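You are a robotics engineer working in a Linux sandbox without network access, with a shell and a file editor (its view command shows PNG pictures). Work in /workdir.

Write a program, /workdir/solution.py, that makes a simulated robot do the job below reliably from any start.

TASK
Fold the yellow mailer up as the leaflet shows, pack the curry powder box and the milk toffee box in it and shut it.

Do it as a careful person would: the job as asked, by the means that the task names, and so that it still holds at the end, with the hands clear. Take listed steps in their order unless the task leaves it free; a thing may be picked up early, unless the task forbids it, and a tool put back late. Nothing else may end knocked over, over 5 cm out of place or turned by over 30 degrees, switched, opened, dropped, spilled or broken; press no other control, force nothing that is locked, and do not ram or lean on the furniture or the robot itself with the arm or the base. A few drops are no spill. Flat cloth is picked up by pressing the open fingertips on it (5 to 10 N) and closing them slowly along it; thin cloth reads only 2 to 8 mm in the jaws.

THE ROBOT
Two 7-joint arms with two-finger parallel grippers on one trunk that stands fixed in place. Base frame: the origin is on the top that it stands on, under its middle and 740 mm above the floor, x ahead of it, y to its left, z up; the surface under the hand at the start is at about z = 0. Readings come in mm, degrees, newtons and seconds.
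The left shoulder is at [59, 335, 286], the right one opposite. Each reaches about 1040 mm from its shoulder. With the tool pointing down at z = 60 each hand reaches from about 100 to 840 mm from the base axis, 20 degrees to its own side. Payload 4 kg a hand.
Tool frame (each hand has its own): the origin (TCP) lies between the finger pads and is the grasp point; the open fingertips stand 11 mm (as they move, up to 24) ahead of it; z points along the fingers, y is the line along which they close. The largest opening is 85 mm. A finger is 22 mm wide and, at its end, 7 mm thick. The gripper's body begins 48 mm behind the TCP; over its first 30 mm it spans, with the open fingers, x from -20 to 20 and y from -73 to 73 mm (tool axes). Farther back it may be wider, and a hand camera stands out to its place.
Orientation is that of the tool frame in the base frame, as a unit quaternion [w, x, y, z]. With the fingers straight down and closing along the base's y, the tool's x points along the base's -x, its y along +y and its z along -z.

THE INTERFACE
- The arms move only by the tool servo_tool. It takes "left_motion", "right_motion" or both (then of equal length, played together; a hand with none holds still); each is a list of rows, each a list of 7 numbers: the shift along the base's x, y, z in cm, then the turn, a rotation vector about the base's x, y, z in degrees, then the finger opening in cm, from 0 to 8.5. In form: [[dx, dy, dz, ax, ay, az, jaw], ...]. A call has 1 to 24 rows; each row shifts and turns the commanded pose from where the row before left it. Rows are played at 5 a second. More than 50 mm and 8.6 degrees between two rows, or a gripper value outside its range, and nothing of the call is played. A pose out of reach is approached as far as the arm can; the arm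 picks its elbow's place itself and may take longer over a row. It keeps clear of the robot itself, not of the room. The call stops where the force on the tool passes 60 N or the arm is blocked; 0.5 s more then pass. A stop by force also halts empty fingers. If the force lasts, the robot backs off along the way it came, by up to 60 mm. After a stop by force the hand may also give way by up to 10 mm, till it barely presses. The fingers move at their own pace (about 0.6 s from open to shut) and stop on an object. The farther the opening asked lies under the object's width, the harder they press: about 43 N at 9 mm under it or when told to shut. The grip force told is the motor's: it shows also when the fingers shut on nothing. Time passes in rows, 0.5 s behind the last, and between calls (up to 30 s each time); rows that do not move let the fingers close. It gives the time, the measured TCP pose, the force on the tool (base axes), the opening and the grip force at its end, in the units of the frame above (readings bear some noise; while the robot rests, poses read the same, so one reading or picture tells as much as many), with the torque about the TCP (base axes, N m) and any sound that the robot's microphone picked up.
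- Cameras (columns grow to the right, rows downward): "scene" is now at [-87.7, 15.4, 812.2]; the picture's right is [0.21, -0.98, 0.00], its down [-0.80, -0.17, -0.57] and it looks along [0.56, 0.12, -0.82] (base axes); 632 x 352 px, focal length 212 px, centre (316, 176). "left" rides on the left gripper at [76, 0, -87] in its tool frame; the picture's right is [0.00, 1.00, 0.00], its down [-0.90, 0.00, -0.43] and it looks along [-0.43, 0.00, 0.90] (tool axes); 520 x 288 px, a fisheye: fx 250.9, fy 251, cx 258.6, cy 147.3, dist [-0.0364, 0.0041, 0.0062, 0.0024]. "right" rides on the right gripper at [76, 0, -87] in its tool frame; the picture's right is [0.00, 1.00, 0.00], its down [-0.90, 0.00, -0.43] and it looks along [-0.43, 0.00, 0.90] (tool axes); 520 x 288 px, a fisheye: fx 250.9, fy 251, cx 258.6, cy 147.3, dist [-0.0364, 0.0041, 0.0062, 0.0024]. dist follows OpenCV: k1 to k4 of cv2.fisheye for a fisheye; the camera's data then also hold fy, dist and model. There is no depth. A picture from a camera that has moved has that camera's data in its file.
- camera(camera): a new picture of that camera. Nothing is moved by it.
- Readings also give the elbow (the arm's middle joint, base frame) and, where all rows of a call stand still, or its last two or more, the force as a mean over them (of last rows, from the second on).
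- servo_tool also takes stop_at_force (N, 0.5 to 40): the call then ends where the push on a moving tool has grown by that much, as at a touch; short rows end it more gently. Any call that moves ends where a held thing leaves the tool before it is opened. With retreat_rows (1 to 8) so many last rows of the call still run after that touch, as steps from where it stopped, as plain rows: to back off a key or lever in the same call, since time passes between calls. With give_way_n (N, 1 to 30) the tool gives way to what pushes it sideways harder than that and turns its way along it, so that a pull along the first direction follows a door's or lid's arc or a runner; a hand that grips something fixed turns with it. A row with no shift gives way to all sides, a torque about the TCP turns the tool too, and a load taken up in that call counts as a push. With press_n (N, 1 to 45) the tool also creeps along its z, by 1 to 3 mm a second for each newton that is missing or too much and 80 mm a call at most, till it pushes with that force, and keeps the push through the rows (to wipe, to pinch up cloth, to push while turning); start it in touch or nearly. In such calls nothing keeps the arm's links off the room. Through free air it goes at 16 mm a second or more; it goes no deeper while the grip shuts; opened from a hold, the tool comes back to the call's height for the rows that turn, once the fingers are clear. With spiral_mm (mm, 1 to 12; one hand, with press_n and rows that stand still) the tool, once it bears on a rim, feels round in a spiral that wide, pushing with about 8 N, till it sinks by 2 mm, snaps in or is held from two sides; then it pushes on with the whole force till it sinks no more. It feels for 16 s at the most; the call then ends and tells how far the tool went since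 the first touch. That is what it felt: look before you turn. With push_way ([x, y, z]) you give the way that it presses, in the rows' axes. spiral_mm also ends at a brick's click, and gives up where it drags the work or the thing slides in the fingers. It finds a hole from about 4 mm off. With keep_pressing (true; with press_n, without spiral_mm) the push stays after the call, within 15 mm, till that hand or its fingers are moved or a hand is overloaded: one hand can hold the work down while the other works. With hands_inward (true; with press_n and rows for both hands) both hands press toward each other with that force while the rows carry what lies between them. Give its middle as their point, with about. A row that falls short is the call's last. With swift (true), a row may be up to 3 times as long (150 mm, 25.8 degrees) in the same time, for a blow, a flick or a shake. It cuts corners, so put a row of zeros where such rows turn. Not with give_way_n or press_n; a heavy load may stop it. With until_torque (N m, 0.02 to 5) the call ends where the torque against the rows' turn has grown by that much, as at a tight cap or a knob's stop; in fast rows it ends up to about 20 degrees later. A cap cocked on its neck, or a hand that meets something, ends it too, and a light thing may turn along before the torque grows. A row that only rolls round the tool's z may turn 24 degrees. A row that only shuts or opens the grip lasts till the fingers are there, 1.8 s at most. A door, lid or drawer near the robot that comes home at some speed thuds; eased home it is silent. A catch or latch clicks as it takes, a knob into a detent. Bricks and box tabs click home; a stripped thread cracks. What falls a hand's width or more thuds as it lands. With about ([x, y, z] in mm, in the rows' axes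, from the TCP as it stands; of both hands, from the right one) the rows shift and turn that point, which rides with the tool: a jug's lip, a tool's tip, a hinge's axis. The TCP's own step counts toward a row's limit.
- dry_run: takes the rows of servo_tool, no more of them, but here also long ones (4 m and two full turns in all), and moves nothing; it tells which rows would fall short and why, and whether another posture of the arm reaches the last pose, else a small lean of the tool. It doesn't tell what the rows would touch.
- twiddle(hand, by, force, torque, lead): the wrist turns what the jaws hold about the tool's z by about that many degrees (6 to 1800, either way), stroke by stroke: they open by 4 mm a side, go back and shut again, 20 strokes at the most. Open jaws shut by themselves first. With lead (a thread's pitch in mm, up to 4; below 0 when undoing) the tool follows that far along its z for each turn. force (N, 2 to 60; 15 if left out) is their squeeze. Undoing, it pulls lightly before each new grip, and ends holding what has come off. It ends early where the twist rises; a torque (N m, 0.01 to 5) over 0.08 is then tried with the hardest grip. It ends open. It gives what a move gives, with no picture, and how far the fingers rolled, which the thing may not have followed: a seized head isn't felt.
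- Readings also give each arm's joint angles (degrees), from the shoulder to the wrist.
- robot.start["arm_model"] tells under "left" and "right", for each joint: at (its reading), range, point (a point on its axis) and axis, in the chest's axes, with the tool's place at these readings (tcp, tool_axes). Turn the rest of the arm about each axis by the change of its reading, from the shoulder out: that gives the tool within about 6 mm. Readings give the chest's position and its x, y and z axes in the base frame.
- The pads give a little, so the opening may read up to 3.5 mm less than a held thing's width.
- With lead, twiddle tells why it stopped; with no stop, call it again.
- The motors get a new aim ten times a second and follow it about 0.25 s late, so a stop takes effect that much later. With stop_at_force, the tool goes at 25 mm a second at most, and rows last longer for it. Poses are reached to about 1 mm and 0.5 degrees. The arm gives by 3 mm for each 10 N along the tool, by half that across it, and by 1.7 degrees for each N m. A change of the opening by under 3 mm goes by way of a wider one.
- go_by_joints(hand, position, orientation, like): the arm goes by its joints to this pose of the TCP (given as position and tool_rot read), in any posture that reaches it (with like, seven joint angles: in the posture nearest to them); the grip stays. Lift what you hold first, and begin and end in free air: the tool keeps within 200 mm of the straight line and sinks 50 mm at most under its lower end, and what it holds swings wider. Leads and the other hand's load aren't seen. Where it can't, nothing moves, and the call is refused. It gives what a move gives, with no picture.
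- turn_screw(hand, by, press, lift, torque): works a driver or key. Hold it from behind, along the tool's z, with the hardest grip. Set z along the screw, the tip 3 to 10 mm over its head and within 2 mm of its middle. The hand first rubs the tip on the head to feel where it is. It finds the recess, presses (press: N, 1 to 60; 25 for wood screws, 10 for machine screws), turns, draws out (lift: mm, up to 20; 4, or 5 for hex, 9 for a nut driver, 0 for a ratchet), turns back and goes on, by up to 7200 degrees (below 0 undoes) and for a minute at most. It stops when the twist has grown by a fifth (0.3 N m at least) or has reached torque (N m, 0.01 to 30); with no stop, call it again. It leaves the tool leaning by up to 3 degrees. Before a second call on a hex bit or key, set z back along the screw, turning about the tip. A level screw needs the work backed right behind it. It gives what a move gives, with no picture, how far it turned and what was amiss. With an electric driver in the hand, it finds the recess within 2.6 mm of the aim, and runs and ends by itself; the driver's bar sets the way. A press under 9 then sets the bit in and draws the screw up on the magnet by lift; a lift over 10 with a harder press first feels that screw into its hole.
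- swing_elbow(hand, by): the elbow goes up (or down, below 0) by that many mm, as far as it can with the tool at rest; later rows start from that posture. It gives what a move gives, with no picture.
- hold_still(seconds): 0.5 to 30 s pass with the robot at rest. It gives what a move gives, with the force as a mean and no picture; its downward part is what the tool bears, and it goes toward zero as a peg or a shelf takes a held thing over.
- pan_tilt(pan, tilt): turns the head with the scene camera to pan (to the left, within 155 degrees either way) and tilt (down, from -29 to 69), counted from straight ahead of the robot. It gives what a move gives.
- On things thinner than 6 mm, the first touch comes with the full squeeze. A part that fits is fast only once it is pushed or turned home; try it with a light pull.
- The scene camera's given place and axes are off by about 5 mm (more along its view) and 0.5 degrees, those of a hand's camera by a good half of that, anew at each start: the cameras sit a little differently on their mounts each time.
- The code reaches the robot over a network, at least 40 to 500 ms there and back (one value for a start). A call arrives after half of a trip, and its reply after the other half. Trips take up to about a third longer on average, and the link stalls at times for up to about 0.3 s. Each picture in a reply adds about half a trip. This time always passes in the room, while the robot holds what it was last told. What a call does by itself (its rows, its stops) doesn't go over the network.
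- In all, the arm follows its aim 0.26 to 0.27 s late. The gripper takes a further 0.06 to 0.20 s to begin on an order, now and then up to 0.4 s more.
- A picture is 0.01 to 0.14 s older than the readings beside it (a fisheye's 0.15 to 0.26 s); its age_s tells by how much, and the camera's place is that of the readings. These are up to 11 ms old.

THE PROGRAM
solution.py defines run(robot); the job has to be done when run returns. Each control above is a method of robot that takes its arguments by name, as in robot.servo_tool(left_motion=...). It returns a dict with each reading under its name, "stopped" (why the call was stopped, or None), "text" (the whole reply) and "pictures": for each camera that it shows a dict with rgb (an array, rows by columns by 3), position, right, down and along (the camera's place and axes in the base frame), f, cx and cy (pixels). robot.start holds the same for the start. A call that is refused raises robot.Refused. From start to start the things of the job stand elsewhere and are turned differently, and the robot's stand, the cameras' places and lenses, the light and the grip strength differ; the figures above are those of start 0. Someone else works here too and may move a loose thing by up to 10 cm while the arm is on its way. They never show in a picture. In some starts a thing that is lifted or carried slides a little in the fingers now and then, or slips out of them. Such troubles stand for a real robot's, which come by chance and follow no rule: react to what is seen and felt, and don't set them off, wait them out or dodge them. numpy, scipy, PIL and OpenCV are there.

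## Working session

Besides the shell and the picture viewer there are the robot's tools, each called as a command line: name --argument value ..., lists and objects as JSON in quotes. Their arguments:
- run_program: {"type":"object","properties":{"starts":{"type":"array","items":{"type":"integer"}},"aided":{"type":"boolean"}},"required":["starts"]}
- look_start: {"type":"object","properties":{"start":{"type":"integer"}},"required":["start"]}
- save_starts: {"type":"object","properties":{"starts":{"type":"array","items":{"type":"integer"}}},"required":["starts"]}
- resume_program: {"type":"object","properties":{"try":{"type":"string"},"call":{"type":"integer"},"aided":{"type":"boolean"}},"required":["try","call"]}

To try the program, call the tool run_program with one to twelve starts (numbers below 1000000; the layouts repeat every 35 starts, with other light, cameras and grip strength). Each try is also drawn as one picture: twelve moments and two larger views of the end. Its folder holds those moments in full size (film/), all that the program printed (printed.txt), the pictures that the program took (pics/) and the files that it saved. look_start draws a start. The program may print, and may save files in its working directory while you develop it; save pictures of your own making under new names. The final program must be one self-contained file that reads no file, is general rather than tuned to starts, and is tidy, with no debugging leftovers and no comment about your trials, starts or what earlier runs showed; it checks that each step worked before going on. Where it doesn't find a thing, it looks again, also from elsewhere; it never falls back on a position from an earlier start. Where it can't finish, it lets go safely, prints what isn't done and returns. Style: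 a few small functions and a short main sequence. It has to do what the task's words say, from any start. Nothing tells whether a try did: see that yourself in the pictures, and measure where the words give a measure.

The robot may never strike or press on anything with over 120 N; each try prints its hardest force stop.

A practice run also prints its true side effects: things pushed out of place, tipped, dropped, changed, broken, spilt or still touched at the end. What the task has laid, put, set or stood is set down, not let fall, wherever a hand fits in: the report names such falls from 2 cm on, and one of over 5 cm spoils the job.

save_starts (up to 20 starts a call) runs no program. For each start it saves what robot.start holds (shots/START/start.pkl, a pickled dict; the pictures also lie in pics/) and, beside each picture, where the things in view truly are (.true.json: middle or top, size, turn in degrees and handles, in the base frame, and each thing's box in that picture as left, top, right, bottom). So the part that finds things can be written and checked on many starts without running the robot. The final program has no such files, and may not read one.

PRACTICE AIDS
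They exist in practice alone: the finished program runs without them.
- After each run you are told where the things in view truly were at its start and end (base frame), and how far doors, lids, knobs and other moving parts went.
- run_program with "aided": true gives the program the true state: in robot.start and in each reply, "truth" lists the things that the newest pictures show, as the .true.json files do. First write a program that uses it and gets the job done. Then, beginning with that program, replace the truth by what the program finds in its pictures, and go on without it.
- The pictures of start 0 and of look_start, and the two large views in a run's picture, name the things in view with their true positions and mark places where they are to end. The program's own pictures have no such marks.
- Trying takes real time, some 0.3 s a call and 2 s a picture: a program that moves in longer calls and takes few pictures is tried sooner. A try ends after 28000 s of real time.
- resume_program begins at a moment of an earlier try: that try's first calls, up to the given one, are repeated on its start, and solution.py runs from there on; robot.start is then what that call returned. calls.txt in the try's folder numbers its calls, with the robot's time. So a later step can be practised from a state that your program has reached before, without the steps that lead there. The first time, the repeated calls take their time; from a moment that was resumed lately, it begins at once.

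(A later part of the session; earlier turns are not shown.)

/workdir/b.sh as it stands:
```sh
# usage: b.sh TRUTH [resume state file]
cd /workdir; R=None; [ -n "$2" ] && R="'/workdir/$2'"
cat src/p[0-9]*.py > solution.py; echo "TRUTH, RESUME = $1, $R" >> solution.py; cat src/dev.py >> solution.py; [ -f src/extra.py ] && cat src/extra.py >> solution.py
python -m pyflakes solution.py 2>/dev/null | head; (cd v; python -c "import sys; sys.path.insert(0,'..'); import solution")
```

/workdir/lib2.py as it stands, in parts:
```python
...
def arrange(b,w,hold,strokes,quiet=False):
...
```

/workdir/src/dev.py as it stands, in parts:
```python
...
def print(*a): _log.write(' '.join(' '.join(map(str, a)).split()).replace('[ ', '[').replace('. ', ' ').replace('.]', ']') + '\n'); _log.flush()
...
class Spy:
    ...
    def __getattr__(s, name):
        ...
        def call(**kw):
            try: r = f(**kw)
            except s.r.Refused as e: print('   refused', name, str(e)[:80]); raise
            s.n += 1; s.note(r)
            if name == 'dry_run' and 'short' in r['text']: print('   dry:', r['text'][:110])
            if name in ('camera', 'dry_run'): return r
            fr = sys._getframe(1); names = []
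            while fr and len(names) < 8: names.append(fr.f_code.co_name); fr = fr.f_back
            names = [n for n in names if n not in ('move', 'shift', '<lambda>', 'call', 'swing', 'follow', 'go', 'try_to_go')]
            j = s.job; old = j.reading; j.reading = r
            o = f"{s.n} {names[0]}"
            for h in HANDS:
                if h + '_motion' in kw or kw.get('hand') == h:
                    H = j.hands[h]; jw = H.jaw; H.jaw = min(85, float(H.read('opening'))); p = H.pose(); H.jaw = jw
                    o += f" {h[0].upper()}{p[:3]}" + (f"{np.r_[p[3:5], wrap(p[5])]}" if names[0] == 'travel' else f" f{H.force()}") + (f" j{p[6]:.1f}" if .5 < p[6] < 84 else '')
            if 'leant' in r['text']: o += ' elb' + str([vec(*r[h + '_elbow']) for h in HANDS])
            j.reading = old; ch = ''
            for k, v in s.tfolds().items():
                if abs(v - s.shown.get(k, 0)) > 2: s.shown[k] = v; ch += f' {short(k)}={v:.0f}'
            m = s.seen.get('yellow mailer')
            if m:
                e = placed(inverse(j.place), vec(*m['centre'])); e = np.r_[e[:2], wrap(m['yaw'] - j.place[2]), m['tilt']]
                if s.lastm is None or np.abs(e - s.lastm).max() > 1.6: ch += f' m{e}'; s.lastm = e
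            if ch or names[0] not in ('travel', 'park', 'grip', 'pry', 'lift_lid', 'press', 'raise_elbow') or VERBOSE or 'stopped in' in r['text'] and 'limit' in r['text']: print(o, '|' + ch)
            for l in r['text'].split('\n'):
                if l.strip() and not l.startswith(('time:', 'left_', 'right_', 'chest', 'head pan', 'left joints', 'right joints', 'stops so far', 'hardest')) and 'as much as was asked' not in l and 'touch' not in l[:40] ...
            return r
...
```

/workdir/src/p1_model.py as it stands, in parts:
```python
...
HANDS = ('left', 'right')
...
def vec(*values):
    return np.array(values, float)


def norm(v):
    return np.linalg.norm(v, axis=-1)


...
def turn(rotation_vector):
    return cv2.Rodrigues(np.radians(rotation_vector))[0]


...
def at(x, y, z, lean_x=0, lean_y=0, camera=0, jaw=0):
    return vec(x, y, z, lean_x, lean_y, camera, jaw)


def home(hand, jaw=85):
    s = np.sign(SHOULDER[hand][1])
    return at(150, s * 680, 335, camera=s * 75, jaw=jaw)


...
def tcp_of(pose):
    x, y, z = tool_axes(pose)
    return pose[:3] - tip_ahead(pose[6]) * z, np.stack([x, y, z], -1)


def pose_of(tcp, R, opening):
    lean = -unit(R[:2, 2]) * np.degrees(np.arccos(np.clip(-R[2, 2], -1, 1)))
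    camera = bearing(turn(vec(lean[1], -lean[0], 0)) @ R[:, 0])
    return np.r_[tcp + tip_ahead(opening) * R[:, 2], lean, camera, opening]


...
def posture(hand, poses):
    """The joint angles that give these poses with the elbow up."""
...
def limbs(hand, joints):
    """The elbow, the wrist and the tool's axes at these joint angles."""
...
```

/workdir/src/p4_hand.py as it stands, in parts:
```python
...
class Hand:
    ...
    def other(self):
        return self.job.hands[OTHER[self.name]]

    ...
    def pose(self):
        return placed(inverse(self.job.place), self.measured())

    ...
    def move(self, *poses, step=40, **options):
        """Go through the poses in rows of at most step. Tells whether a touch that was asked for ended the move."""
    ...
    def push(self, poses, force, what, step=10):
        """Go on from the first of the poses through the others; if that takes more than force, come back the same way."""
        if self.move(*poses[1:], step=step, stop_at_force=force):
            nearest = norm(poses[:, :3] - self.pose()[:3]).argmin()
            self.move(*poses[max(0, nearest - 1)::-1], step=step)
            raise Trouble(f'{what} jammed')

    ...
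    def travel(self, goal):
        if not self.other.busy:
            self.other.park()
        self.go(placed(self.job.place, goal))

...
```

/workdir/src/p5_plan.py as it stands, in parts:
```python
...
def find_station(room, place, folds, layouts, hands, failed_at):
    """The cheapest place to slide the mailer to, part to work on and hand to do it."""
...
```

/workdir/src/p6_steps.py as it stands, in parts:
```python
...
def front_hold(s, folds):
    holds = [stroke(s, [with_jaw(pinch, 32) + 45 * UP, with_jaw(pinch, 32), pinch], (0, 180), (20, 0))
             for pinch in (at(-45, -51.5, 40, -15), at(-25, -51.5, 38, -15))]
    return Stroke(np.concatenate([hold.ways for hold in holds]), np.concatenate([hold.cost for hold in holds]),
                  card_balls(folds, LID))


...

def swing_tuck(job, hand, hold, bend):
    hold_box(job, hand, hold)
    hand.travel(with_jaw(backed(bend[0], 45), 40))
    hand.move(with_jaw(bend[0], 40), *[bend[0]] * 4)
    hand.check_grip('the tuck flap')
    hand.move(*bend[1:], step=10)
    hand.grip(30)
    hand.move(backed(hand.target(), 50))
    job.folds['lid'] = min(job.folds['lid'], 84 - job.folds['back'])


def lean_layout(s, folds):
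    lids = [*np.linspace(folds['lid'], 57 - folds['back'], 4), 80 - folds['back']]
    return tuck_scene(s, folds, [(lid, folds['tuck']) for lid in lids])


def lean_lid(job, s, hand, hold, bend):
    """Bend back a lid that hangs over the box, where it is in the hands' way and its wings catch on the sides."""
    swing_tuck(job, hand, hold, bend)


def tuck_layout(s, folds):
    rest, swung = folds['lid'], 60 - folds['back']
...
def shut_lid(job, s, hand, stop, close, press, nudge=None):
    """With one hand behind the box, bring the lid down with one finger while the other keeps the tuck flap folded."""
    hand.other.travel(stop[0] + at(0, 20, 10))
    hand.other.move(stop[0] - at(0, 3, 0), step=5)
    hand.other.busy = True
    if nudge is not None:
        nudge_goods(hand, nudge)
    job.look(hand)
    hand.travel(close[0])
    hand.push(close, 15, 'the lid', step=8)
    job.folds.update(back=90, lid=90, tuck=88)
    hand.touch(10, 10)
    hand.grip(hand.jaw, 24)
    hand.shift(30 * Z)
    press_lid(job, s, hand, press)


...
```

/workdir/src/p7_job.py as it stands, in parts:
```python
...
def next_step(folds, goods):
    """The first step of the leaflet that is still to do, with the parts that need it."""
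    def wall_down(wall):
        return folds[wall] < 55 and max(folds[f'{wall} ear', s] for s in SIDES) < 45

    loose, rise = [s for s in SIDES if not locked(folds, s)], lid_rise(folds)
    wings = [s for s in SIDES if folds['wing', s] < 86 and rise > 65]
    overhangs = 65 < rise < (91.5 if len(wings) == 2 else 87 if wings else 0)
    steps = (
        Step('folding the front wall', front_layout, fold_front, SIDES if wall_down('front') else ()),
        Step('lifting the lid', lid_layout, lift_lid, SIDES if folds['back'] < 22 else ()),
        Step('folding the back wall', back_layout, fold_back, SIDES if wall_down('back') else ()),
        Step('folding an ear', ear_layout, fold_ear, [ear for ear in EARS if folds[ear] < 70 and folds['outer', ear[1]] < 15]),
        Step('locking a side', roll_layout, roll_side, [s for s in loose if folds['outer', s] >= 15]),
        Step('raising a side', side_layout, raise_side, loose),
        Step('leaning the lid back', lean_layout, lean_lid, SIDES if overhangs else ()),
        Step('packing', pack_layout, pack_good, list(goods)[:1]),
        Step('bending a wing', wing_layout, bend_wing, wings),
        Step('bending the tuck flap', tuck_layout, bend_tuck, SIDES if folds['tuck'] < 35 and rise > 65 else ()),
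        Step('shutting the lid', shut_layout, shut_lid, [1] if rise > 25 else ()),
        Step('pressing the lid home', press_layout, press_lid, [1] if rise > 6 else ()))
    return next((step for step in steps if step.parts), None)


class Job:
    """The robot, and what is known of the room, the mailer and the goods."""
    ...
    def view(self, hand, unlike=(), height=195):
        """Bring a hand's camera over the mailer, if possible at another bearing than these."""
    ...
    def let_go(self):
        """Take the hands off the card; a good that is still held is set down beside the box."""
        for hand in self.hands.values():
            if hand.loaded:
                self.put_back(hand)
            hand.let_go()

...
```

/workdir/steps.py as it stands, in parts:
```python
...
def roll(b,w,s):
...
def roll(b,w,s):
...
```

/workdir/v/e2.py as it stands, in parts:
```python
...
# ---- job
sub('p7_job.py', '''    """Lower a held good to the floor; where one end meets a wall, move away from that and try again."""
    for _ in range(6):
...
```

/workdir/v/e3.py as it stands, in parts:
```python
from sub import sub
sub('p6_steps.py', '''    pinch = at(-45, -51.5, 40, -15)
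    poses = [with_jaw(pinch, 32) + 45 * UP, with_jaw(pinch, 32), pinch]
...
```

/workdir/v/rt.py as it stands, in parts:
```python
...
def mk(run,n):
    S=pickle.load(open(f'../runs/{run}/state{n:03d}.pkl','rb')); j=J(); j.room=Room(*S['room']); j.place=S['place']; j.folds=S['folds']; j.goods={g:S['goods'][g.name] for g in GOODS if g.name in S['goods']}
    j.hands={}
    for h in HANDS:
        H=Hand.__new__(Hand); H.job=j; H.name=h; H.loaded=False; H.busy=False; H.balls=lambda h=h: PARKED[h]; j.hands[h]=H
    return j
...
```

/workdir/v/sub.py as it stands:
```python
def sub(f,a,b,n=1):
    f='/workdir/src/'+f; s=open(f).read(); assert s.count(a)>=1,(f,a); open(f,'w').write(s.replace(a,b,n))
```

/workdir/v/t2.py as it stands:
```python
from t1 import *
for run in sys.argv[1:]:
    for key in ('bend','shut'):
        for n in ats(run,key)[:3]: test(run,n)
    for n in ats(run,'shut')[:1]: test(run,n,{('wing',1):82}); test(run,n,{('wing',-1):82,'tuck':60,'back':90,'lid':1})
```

```bash
cd /workdir/v; cat > e4.py <<'E'
from sub import sub
sub('p6_steps.py', '''(0, 180), (20, 0))
             for pinch in (at(-45, -51.5, 40, -15), at(-25, -51.5, 38, -15))]''', '''(0, 180), (15, 0))
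             for pinch in (at(-45, -51.5, 40, -10), at(-25, -51.5, 38, -12))]''')
E
python e4.py; cd ..; ./b.sh False; cd v; (python t2.py 086_start2 084_start13 084_start18 084_start0 > o1.txt &  python t2.py 086_start25 086_start22 084_start24 086_start4 > o2.txt; wait); cat o1.txt o2.txt | sed 's/\. */ /g' | grep -v shutting | cut -c1-135
```

```text
086_start2 1162 leaning the lid back [398 281 222 ] -> [418 301 222 ] 152 own 22 1 right -45 0 [-10 0 180 ] [  15 -0 -180 ] 1s
086_start2 1223 leaning the lid back [459 319 281 ] -> [419 319 296 ] 150 own 9 -1 left 45 0 [10 0 0 ] [  -0 -3 -180 ] 1s
086_start2 1284 bending a wing [443 320 355 ] -> [263 280 385 ] 355 own 155 1 left -25 0 [-17 0 180 ] [-2 19 0 ] 3s
086_start2 1479 bending a wing [551 280 431 ] -> [571 280 611 ] 1417 own 1152 -1 left 25 0 [17 0 0 ] [ -3 14 120 ] 5s
086_start2 1555 bending a wing [555 267 439 ] -> [535 347 619 ] 1397 own 1124 -1 left 25 0 [17 0 0 ] [ -3 14 120 ] 5s
086_start2 1406 bending a wing [536 299 414 ] -> [296 299 399 ] 435 own 224 1 left -25 0 [-22 0 180 ] [-2 19 60 ] 4s
086_start2 1406 bending a wing [536 299 414 ] -> [476 379 624 ] 1206 own 953 -1 left 25 0 [17 0 0 ] [ -3 14 120 ] 5s
084_start13 949 bending a wing [228 -6 166 ] -> [228 -6 166 ] 58 own 58 -1 right 45 0 [10 0 0 ] [  2 19 150 ] 0s
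084_start13 1005 bending a wing [188 73 331 ] -> [188 73 331 ] 184 own 184 1 right -45 0 [ -5 0 180 ] [ 3 19 30 ] 1s
084_start13 1060 bending the tuck flap [227 116 361 ] -> [227 116 361 ] 197 own 197 1 right -25 0 [-22 0 180 ] [30 6 -2 ] 2s
084_start13 1119 bending a wing [184 118 330 ] -> [224 118 0 ] 305 own 157 1 left -45 0 [-15 0 180 ] [-2 19 60 ] 3s
084_start13 1119 bending a wing [184 118 330 ] -> [264 158 90 ] 954 own 727 -1 right 25 0 [17 0 0 ] [ -3 14 120 ] 5s
084_start18 955 bending a wing [ 217 -140 -176 ] -> [ 217 -140 -176 ] 66 own 66 -1 right 45 0 [15 0 0 ] [  7 19 150 ] 0s
084_start18 1014 bending a wing [ 256 -142 -266 ] -> [ 256 -142 -266 ] 233 own 233 1 left -25 0 [-22 0 180 ] [-2 19 30 ] 1s
084_start18 1054 bending the tuck flap [ 255 -143 -267 ] -> [ 175 -83 -357 ] 295 own 90 1 right -25 0 [-12 0 180 ] [30 4 -1 ] 4s
084_start18 1112 bending a wing [ 192 -124 -147 ] -> [ 232 76 -357 ] 381 own 111 1 left -45 0 [-10 0 180 ] [-2 19 60 ] 4s
084_start18 1112 bending a wing [ 192 -124 -147 ] -> [ 212 -104 -177 ] 882 own 735 -1 left 25 0 [17 0 0 ] [ -3 14 120 ] 4s
084_start0 1006 leaning the lid back [ 485 324 -271 ] -> [ 485 324 -271 ] 90 own 90 -1 right 45 0 [10 0 0 ] [-30 -1 -0 ] 0s
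084_start0 1065 leaning the lid back [ 442 362 -271 ] -> [ 442 362 -271 ] 186 own 186 1 left -45 0 [-20 0 0 ] [30 -6 2 ] 1s
084_start0 1125 bending a wing [ 402 367 -421 ] -> [ 422 347 -436 ] 442 own 306 -1 left 25 0 [17 0 0 ] [  2 14 180 ] 2s
084_start0 1247 bending a wing [ 365 397 -541 ] -> [ 485 317 -631 ] 442 own 232 1 left -25 0 [-22 0 180 ] [-2 19 60 ] 3s
084_start0 1247 bending a wing [ 365 397 -541 ] -> [ 465 277 -496 ] 1157 own 964 -1 left 25 0 [22 0 0 ] [  2 14 120 ] 4s
086_start25 946 leaning the lid back [333 292 228 ] -> [313 292 228 ] 142 own 15 1 right -45 0 [-15 0 180 ] [  -0 1 -180 ] 1s
086_start25 1013 bending a wing [310 292 363 ] -> [270 252 393 ] 310 own 159 1 left -25 0 [-17 0 180 ] [ 3 19 0 ] 2s
086_start25 1068 bending the tuck flap [347 334 393 ] -> [267 254 393 ] 270 own 110 1 left -25 0 [-17 0 180 ] [30 3 -1 ] 3s
086_start25 1130 bending a wing [546 297 408 ] -> [286 277 393 ] 391 own 172 1 left -25 0 [-22 0 180 ] [-2 19 60 ] 3s
086_start25 1130 bending a wing [546 297 408 ] -> [546 337 618 ] 1190 own 946 -1 left 25 0 [17 0 0 ] [ -3 14 120 ] 4s
086_start22 1060 bending a wing [ 389 289 -137 ] -> [389 369 -77 ] 241 own 65 -1 left 45 0 [15 0 0 ] [  7 19 150 ] 2s
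086_start22 1123 bending a wing [410 251 -17 ] -> [ 430 311 -347 ] 264 own 108 1 left -25 0 [-17 0 180 ] [-2 19 60 ] 3s
086_start22 1184 bending the tuck flap [410 334 28 ] -> [450 294 103 ] 294 own 107 1 left -25 0 [-17 0 180 ] [30 3 -1 ] 3s
084_start24 942 bending a wing [ 266 -154 90 ] -> [ 206 -134 180 ] 249 own 49 -1 right 45 0 [10 0 0 ] [  2 19 150 ] 3s
084_start24 1003 bending a wing [ 224 -156 165 ] -> [ 224 -156 165 ] 179 own 179 -1 right 25 0 [17 0 0 ] [ -3 19 180 ] 1s
084_start24 1039 bending the tuck flap [ 223 -156 165 ] -> [ 183 -156 150 ] 231 own 90 -1 right 25 0 [12 0 0 ] [ -30 5 -179 ] 3s
084_start24 1101 bending a wing [ 184 -120 210 ] -> [ 264 -180 90 ] 403 own 166 1 left -25 0 [-17 0 180 ] [ 3 14 60 ] 4s
084_start24 1101 bending a wing [ 184 -120 210 ] -> [224 0 165 ] 924 own 738 -1 right 25 0 [17 0 0 ] [  2 14 120 ] 5s
086_start4 985 bending a wing [ 357 319 -333 ] -> [ 357 319 -333 ] 95 own 95 1 left -45 0 [-15 0 180 ] [-2 19 60 ] 0s
086_start4 1045 bending a wing [ 358 378 -423 ] -> [ 358 378 -423 ] 250 own 250 -1 left 45 0 [10 0 0 ] [  2 24 150 ] 1s
086_start4 1109 leaning the lid back [ 501 295 -423 ] -> [ 501 295 -423 ] 119 own 119 -1 left 25 0 [7 0 0 ] [-30 -4 179 ] 0s
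086_start4 1233 bending a wing [ 511 391 -558 ] -> [ 471 311 -633 ] 372 own 182 1 left -45 0 [-15 0 180 ] [-2 19 60 ] 3s
086_start4 1233 bending a wing [ 511 391 -558 ] -> [ 471 411 -453 ] 871 own 662 -1 left 25 0 [22 0 0 ] [ -3 14 120 ] 4s
```

```bash
cd /workdir/v; cat > e5.py <<'E'
from sub import sub
sub('p6_steps.py', '''def swing_tuck(job, hand, hold, bend):
    hold_box''', '''def swing_lid(job, s, hand, hold, bend):
    hold_box''')
sub('p6_steps.py', '''def lean_layout(s, folds):
''', '''def lean_layout(s, folds):
    """A lid that hangs over the box is bent back: it is in the hands' way, and its wings would catch on the sides."""
''')
sub('p6_steps.py', '''def lean_lid(job, s, hand, hold, bend):
    """Bend back a lid that hangs over the box, where it is in the hands' way and its wings catch on the sides."""
    swing_tuck(job, hand, hold, bend)


''', '')
sub('p6_steps.py', "    swing_tuck(job, hand, hold, bend)\n", "    swing_lid(job, s, hand, hold, bend)\n")
sub('p7_job.py', 'lean_layout, lean_lid', 'lean_layout, swing_lid')
sub('dev.py', '''            names = [n for n in names if n not in ('move', 'shift', '<lambda>', 'call', 'swing', 'follow', 'go', 'try_to_go')]
''', '''            if 'swing' in names and name == 'servo_tool': names = ['rows']
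            names = [n for n in names if n not in ('move', 'shift', '<lambda>', 'call', 'swing', 'follow', 'go', 'try_to_go', 'by_joints', 'push')]
            if names[0] == 'view': names[0] = 'travel'
''')
sub('dev.py', "len(names) < 8", "len(names) < 10")
E
python e5.py; cd ..; cat > src/extra.py <<'E'
FAILS=5
OLD=False
_attempt, _ear_layout = Job.attempt, ear_layout
def attempt(job, step, failed_at):
    global OLD; OLD = len(failed_at) >= 2
    _attempt(job, step, failed_at)
Job.attempt = attempt
def ear_layout(ear, folds):
    out = _ear_layout(ear, folds)
    if OLD and ear[0] == 'front ear': out[0][0].strokes[0].ways[..., 2] = (22, 20, 18, 20, 28, 36, 36)
    return out
E
./b.sh False; sed -n '/^def pinch_front/,/^def pry/p' src/p6_steps.py; grep -n "pinch_front" src/*.py; cd v; cat > fake.py <<'E'
# dry test of swing/follow/view/push on a kinematic fake robot
from rt import *
class R:
    class Refused(Exception): pass
    def __init__(s):
        s.p={h:tcp_of(home(h)) for h in HANDS}; s.o={h:85. for h in HANDS}; s.n=[0,0]; s.start=s.read()
    def read(s):
        r={'stopped':None,'text':'','time':0}
        for h in HANDS:
            t,M=s.p[h]; pose=pose_of(t,M,s.o[h]); j=posture(h,pose[None])[0]
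            r.update({h+'_position':t,h+'_tool_rot':np.roll(Rotation.from_matrix(M).as_quat(),1),h+'_opening':s.o[h],h+'_ft_force':[0,0,0],h+'_joint angles':j,h+'_elbow':limbs(h,j)[0]})
        return r
    def go_by_joints(s,hand,position,orientation,like):
        s.n[0]+=1; s.p[hand]=(vec(*position),Rotation.from_quat(np.roll(orientation,-1)).as_matrix()); return s.read()
    def servo_tool(s,**k):
        s.n[1]+=1
        for h in HANDS:
            rows=k.get(h+'_motion',[]); assert len(rows)<=24
            for row in rows:
                row=vec(*row); assert norm(row[:3])<=5 and norm(row[3:6])<=8.6 and 0<=row[6]<=8.5,row
                t,M=s.p[h]; s.p[h]=(t+row[:3]*10,turn(row[3:6])@M); s.o[h]=row[6]*10
        return s.read()
for run,n in (('084_start13',1005),('084_start24',1003),('084_start18',328),('086_start25',1013)):
    m=mk(run,n); r=R(); j=Job(r); j.room,j.place,j.folds=m.room,m.place,m.folds
    step=next_step(j.folds,m.goods); st=find_station(j.room,j.place,j.folds,{p:step.layout(p,j.folds) for p in step.parts},HANDS,[]); j.place=st.place
    ways=arrange(j.room,step.layout(st.part,j.folds)[0],st.worker,j.place)[1]; H=j.hands[st.worker]
    H.other.travel(ways[0][0]); H.other.busy=True; b.print(H.other.pose()-ways[0][0],r.n); j.view(H); H.travel(ways[1][0]); b.print(H.pose()-ways[1][0],r.n); H.push(ways[1],10,'x'); H.other.busy=False; j.let_go(); j.view(H); j.view(H,[H.pose()[5]]); b.print(r.n)
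E
python fake.py
```

```text
def pinch_front(hand, pose):
    """Take the front wall between the fingers; pose is where they are with the wall upright."""
    off = 40 * max(0, np.cos(np.radians(hand.job.folds['front'])))
    astride = with_jaw(pose, min(50, 32 + 2 * off)) - at(0, off, 0)
    hand.travel(astride + 45 * UP)
    hand.move(astride, *[pose] * 3)
    hand.check_grip('the front wall')
    hand.busy, hand.job.folds['front'] = True, 88


def pry(hand, start, outward, force, radius, height):
src/p6_steps.py:40:def pinch_front(hand, pose):
src/p6_steps.py:306:    pinch_front(hand.other, hold[-1])
src/p7_job.py:317:            pinch_front(hand, hold)
[   0.   -0.   -0.    0.    0. -360.    0.] [3, 2]
[   0.    0.   -0.   -0.   -0. -360.    0.] [9, 3]
[19, 8]
[-0.  0. -0. -0.  0.  0.  0.] [3, 1]
[  -0.   -0.   -0.    0.   -0. -360.    0.] [10, 2]
[20, 6]
[-0. -0. -0.  0.  0.  0.  0.] [3, 1]
[-0. -0. -0.  0.  0.  0.  0.] [10, 2]
[17, 9]
[   0.    0.   -0.    0.   -0. -720.    0.] [5, 1]
[   0.    0.   -0.   -0.   -0. -360.    0.] [11, 2]
[21, 6]
```

```bash
cd /workdir; for r in 086_start4 086_start11 086_start25 084_start4 084_start0; do echo "== $r"; awk '/ AT shut/{p=1} p' runs/$r/log.txt | grep -E "shut_lid|press_lid|^[a-z]|touch.*\| [A-Za-z]|grip.*\| [A-Za-z]|let_go.*\| [A-Za-z]|nudge.*f\[.*[2-9]\] " | cut -c1-120 | head -14; done
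```

```text
== 086_start4
1243 shut_lid R[-1 63 15] f[-1 -0 -0] |
1270 shut_lid L[-0 -10 90] f[0 -3 2] j47.0 | T=119 B=90 L=52 w-=88 m[1 1 -0 0]
1271 shut_lid L[-1 -15 73] f[-0 -1 1] j61.6 | L=72 T=104
shutting the lid: the lid jammed
1293 touch L[-0 -25 60] f[3 -0 11] | L=91 T=88
1295 press_lid L[0 -23 84] f[-0 -0 -0] |
== 086_start11
1115 shut_lid R[0 64 14] f[1 0 0] |
1124 nudge_goods L[35 -2 22] f[-1 -1 2] |
1144 shut_lid L[1 -8 92] f[-1 -2 5] j48.7 | T=119 B=91 L=47 m[1 3 1 0]
1145 shut_lid L[1 -17 68] f[-0 -2 7] j60.7 | L=80 T=99 t+=90
1146 touch L[0 -18 64] f[0 -3 1] j60.3 | L=88 T=92
1148 shut_lid L[-1 -15 93] f[1 1 -0] j59.1 | m[1 0 -0 0]
1152 touch L[-0 -26 60] f[-2 3 8] | L=91 T=88
1154 press_lid L[-0 -25 86] f[0 0 -0] |
== 086_start25
1140 shut_lid R[-0 63 15] f[-0 1 0] |
1155 nudge_goods L[-35 0 21] f[0 0 2] |
1168 shut_lid L[-1 -9 92] f[0 -2 4] j47.8 | T=120 B=91 L=48 m[2 2 -0 0]
1169 shut_lid L[1 -17 70] f[0 -3 8] j60.8 | L=77 T=103
1170 touch L[0 -19 65] f[-1 -2 3] j59.5 | L=85 T=95 t+=88 i-=91
1172 shut_lid L[0 -18 94] f[-0 0 0] j59.2 | L=75 T=101
1176 touch L[0 -24 61] f[-0 -1 1] | L=92 T=88
1178 press_lid L[1 -24 90] f[-1 1 1] |
== 084_start4
1262 shut_lid R[0 62 13] f[0 -1 -0] | m[0 -3 -0 0]
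1272 shut_lid L[0 -15 94] f[-0 -3 3] j46.8 | B=91 T=99 L=55 w-=88 i-=89 i+=91 m[1 7 0 0]
1273 shut_lid L[0 -18 69] f[0 -3 4] j60.5 | L=80 T=64
1274 touch L[-0 -18 64] f[0 -1 3] j60.0 | L=86 T=49
1276 shut_lid L[1 -16 93] f[1 -0 0] j59.9 | L=69
1278 grip L[0 -18 107] f[0 0 1] | B=87 T=53 L=65 t+=88 m[-0 5 0 0]
1280 touch L[-0 -26 67] f[-0 0 2] | B=91 L=87 T=39
1282 press_lid L[0 -25 97] f[0 0 1] | L=68
1311 shut_lid R[-1 62 13] f[0 0 1] | m[-0 -1 1 0]
1321 shut_lid L[-0 -19 69] f[0 -1 2] j59.9 | B=87 L=86 T=56
1322 touch L[0 -21 64] f[-1 -2 3] j59.6 | B=91 T=49
1324 shut_lid L[-1 -21 94] f[-0 -1 1] j60.1 | L=68
1325 grip L[-1 -19 88] f[-0 1 1] | L=72 T=52
1327 touch L[-0 -25 67] f[0 0 2] | L=87 T=39
== 084_start0
1257 shut_lid R[0 62 14] f[0 1 0] | m[-0 -2 -1 0]
1267 shut_lid L[-0 -14 94] f[-0 -2 3] j45.6 | T=110 B=91 L=52 m[-1 4 0 0]
1268 shut_lid L[1 -18 68] f[-0 1 2] j60.3 | L=81 T=98 m[-1 2 0 0]
1271 shut_lid L[0 -18 96] f[1 -1 0] j59.5 |
1278 press_lid L[0 -28 104] f[0 -0 0] |
1302 press_lid L[0 -25 104] f[-0 0 0] |
1319 press_lid L[1 -25 105] f[-1 0 0] |
1336 press_lid L[1 -25 102] f[1 -0 0] |
```

```bash
cd /workdir/v; cat > e6.py <<'E'
from sub import sub
sub('p6_steps.py', '''    hand.push(close, 15, 'the lid', step=8)
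    job.folds.update(back=90, lid=90, tuck=88)
''', '''    hand.push(close[:-3], 15, 'the lid', step=8)
    job.folds.update(back=90, lid=90, tuck=88)
    hand.move(*close[-3:], step=8, stop_at_force=15)  # the flap is inside by now, and the pressing does the rest
''')
E
python e6.py; cd ..; ./b.sh False; rm -rf src_089; cp -r src src_089
```

```text
(no output)
```

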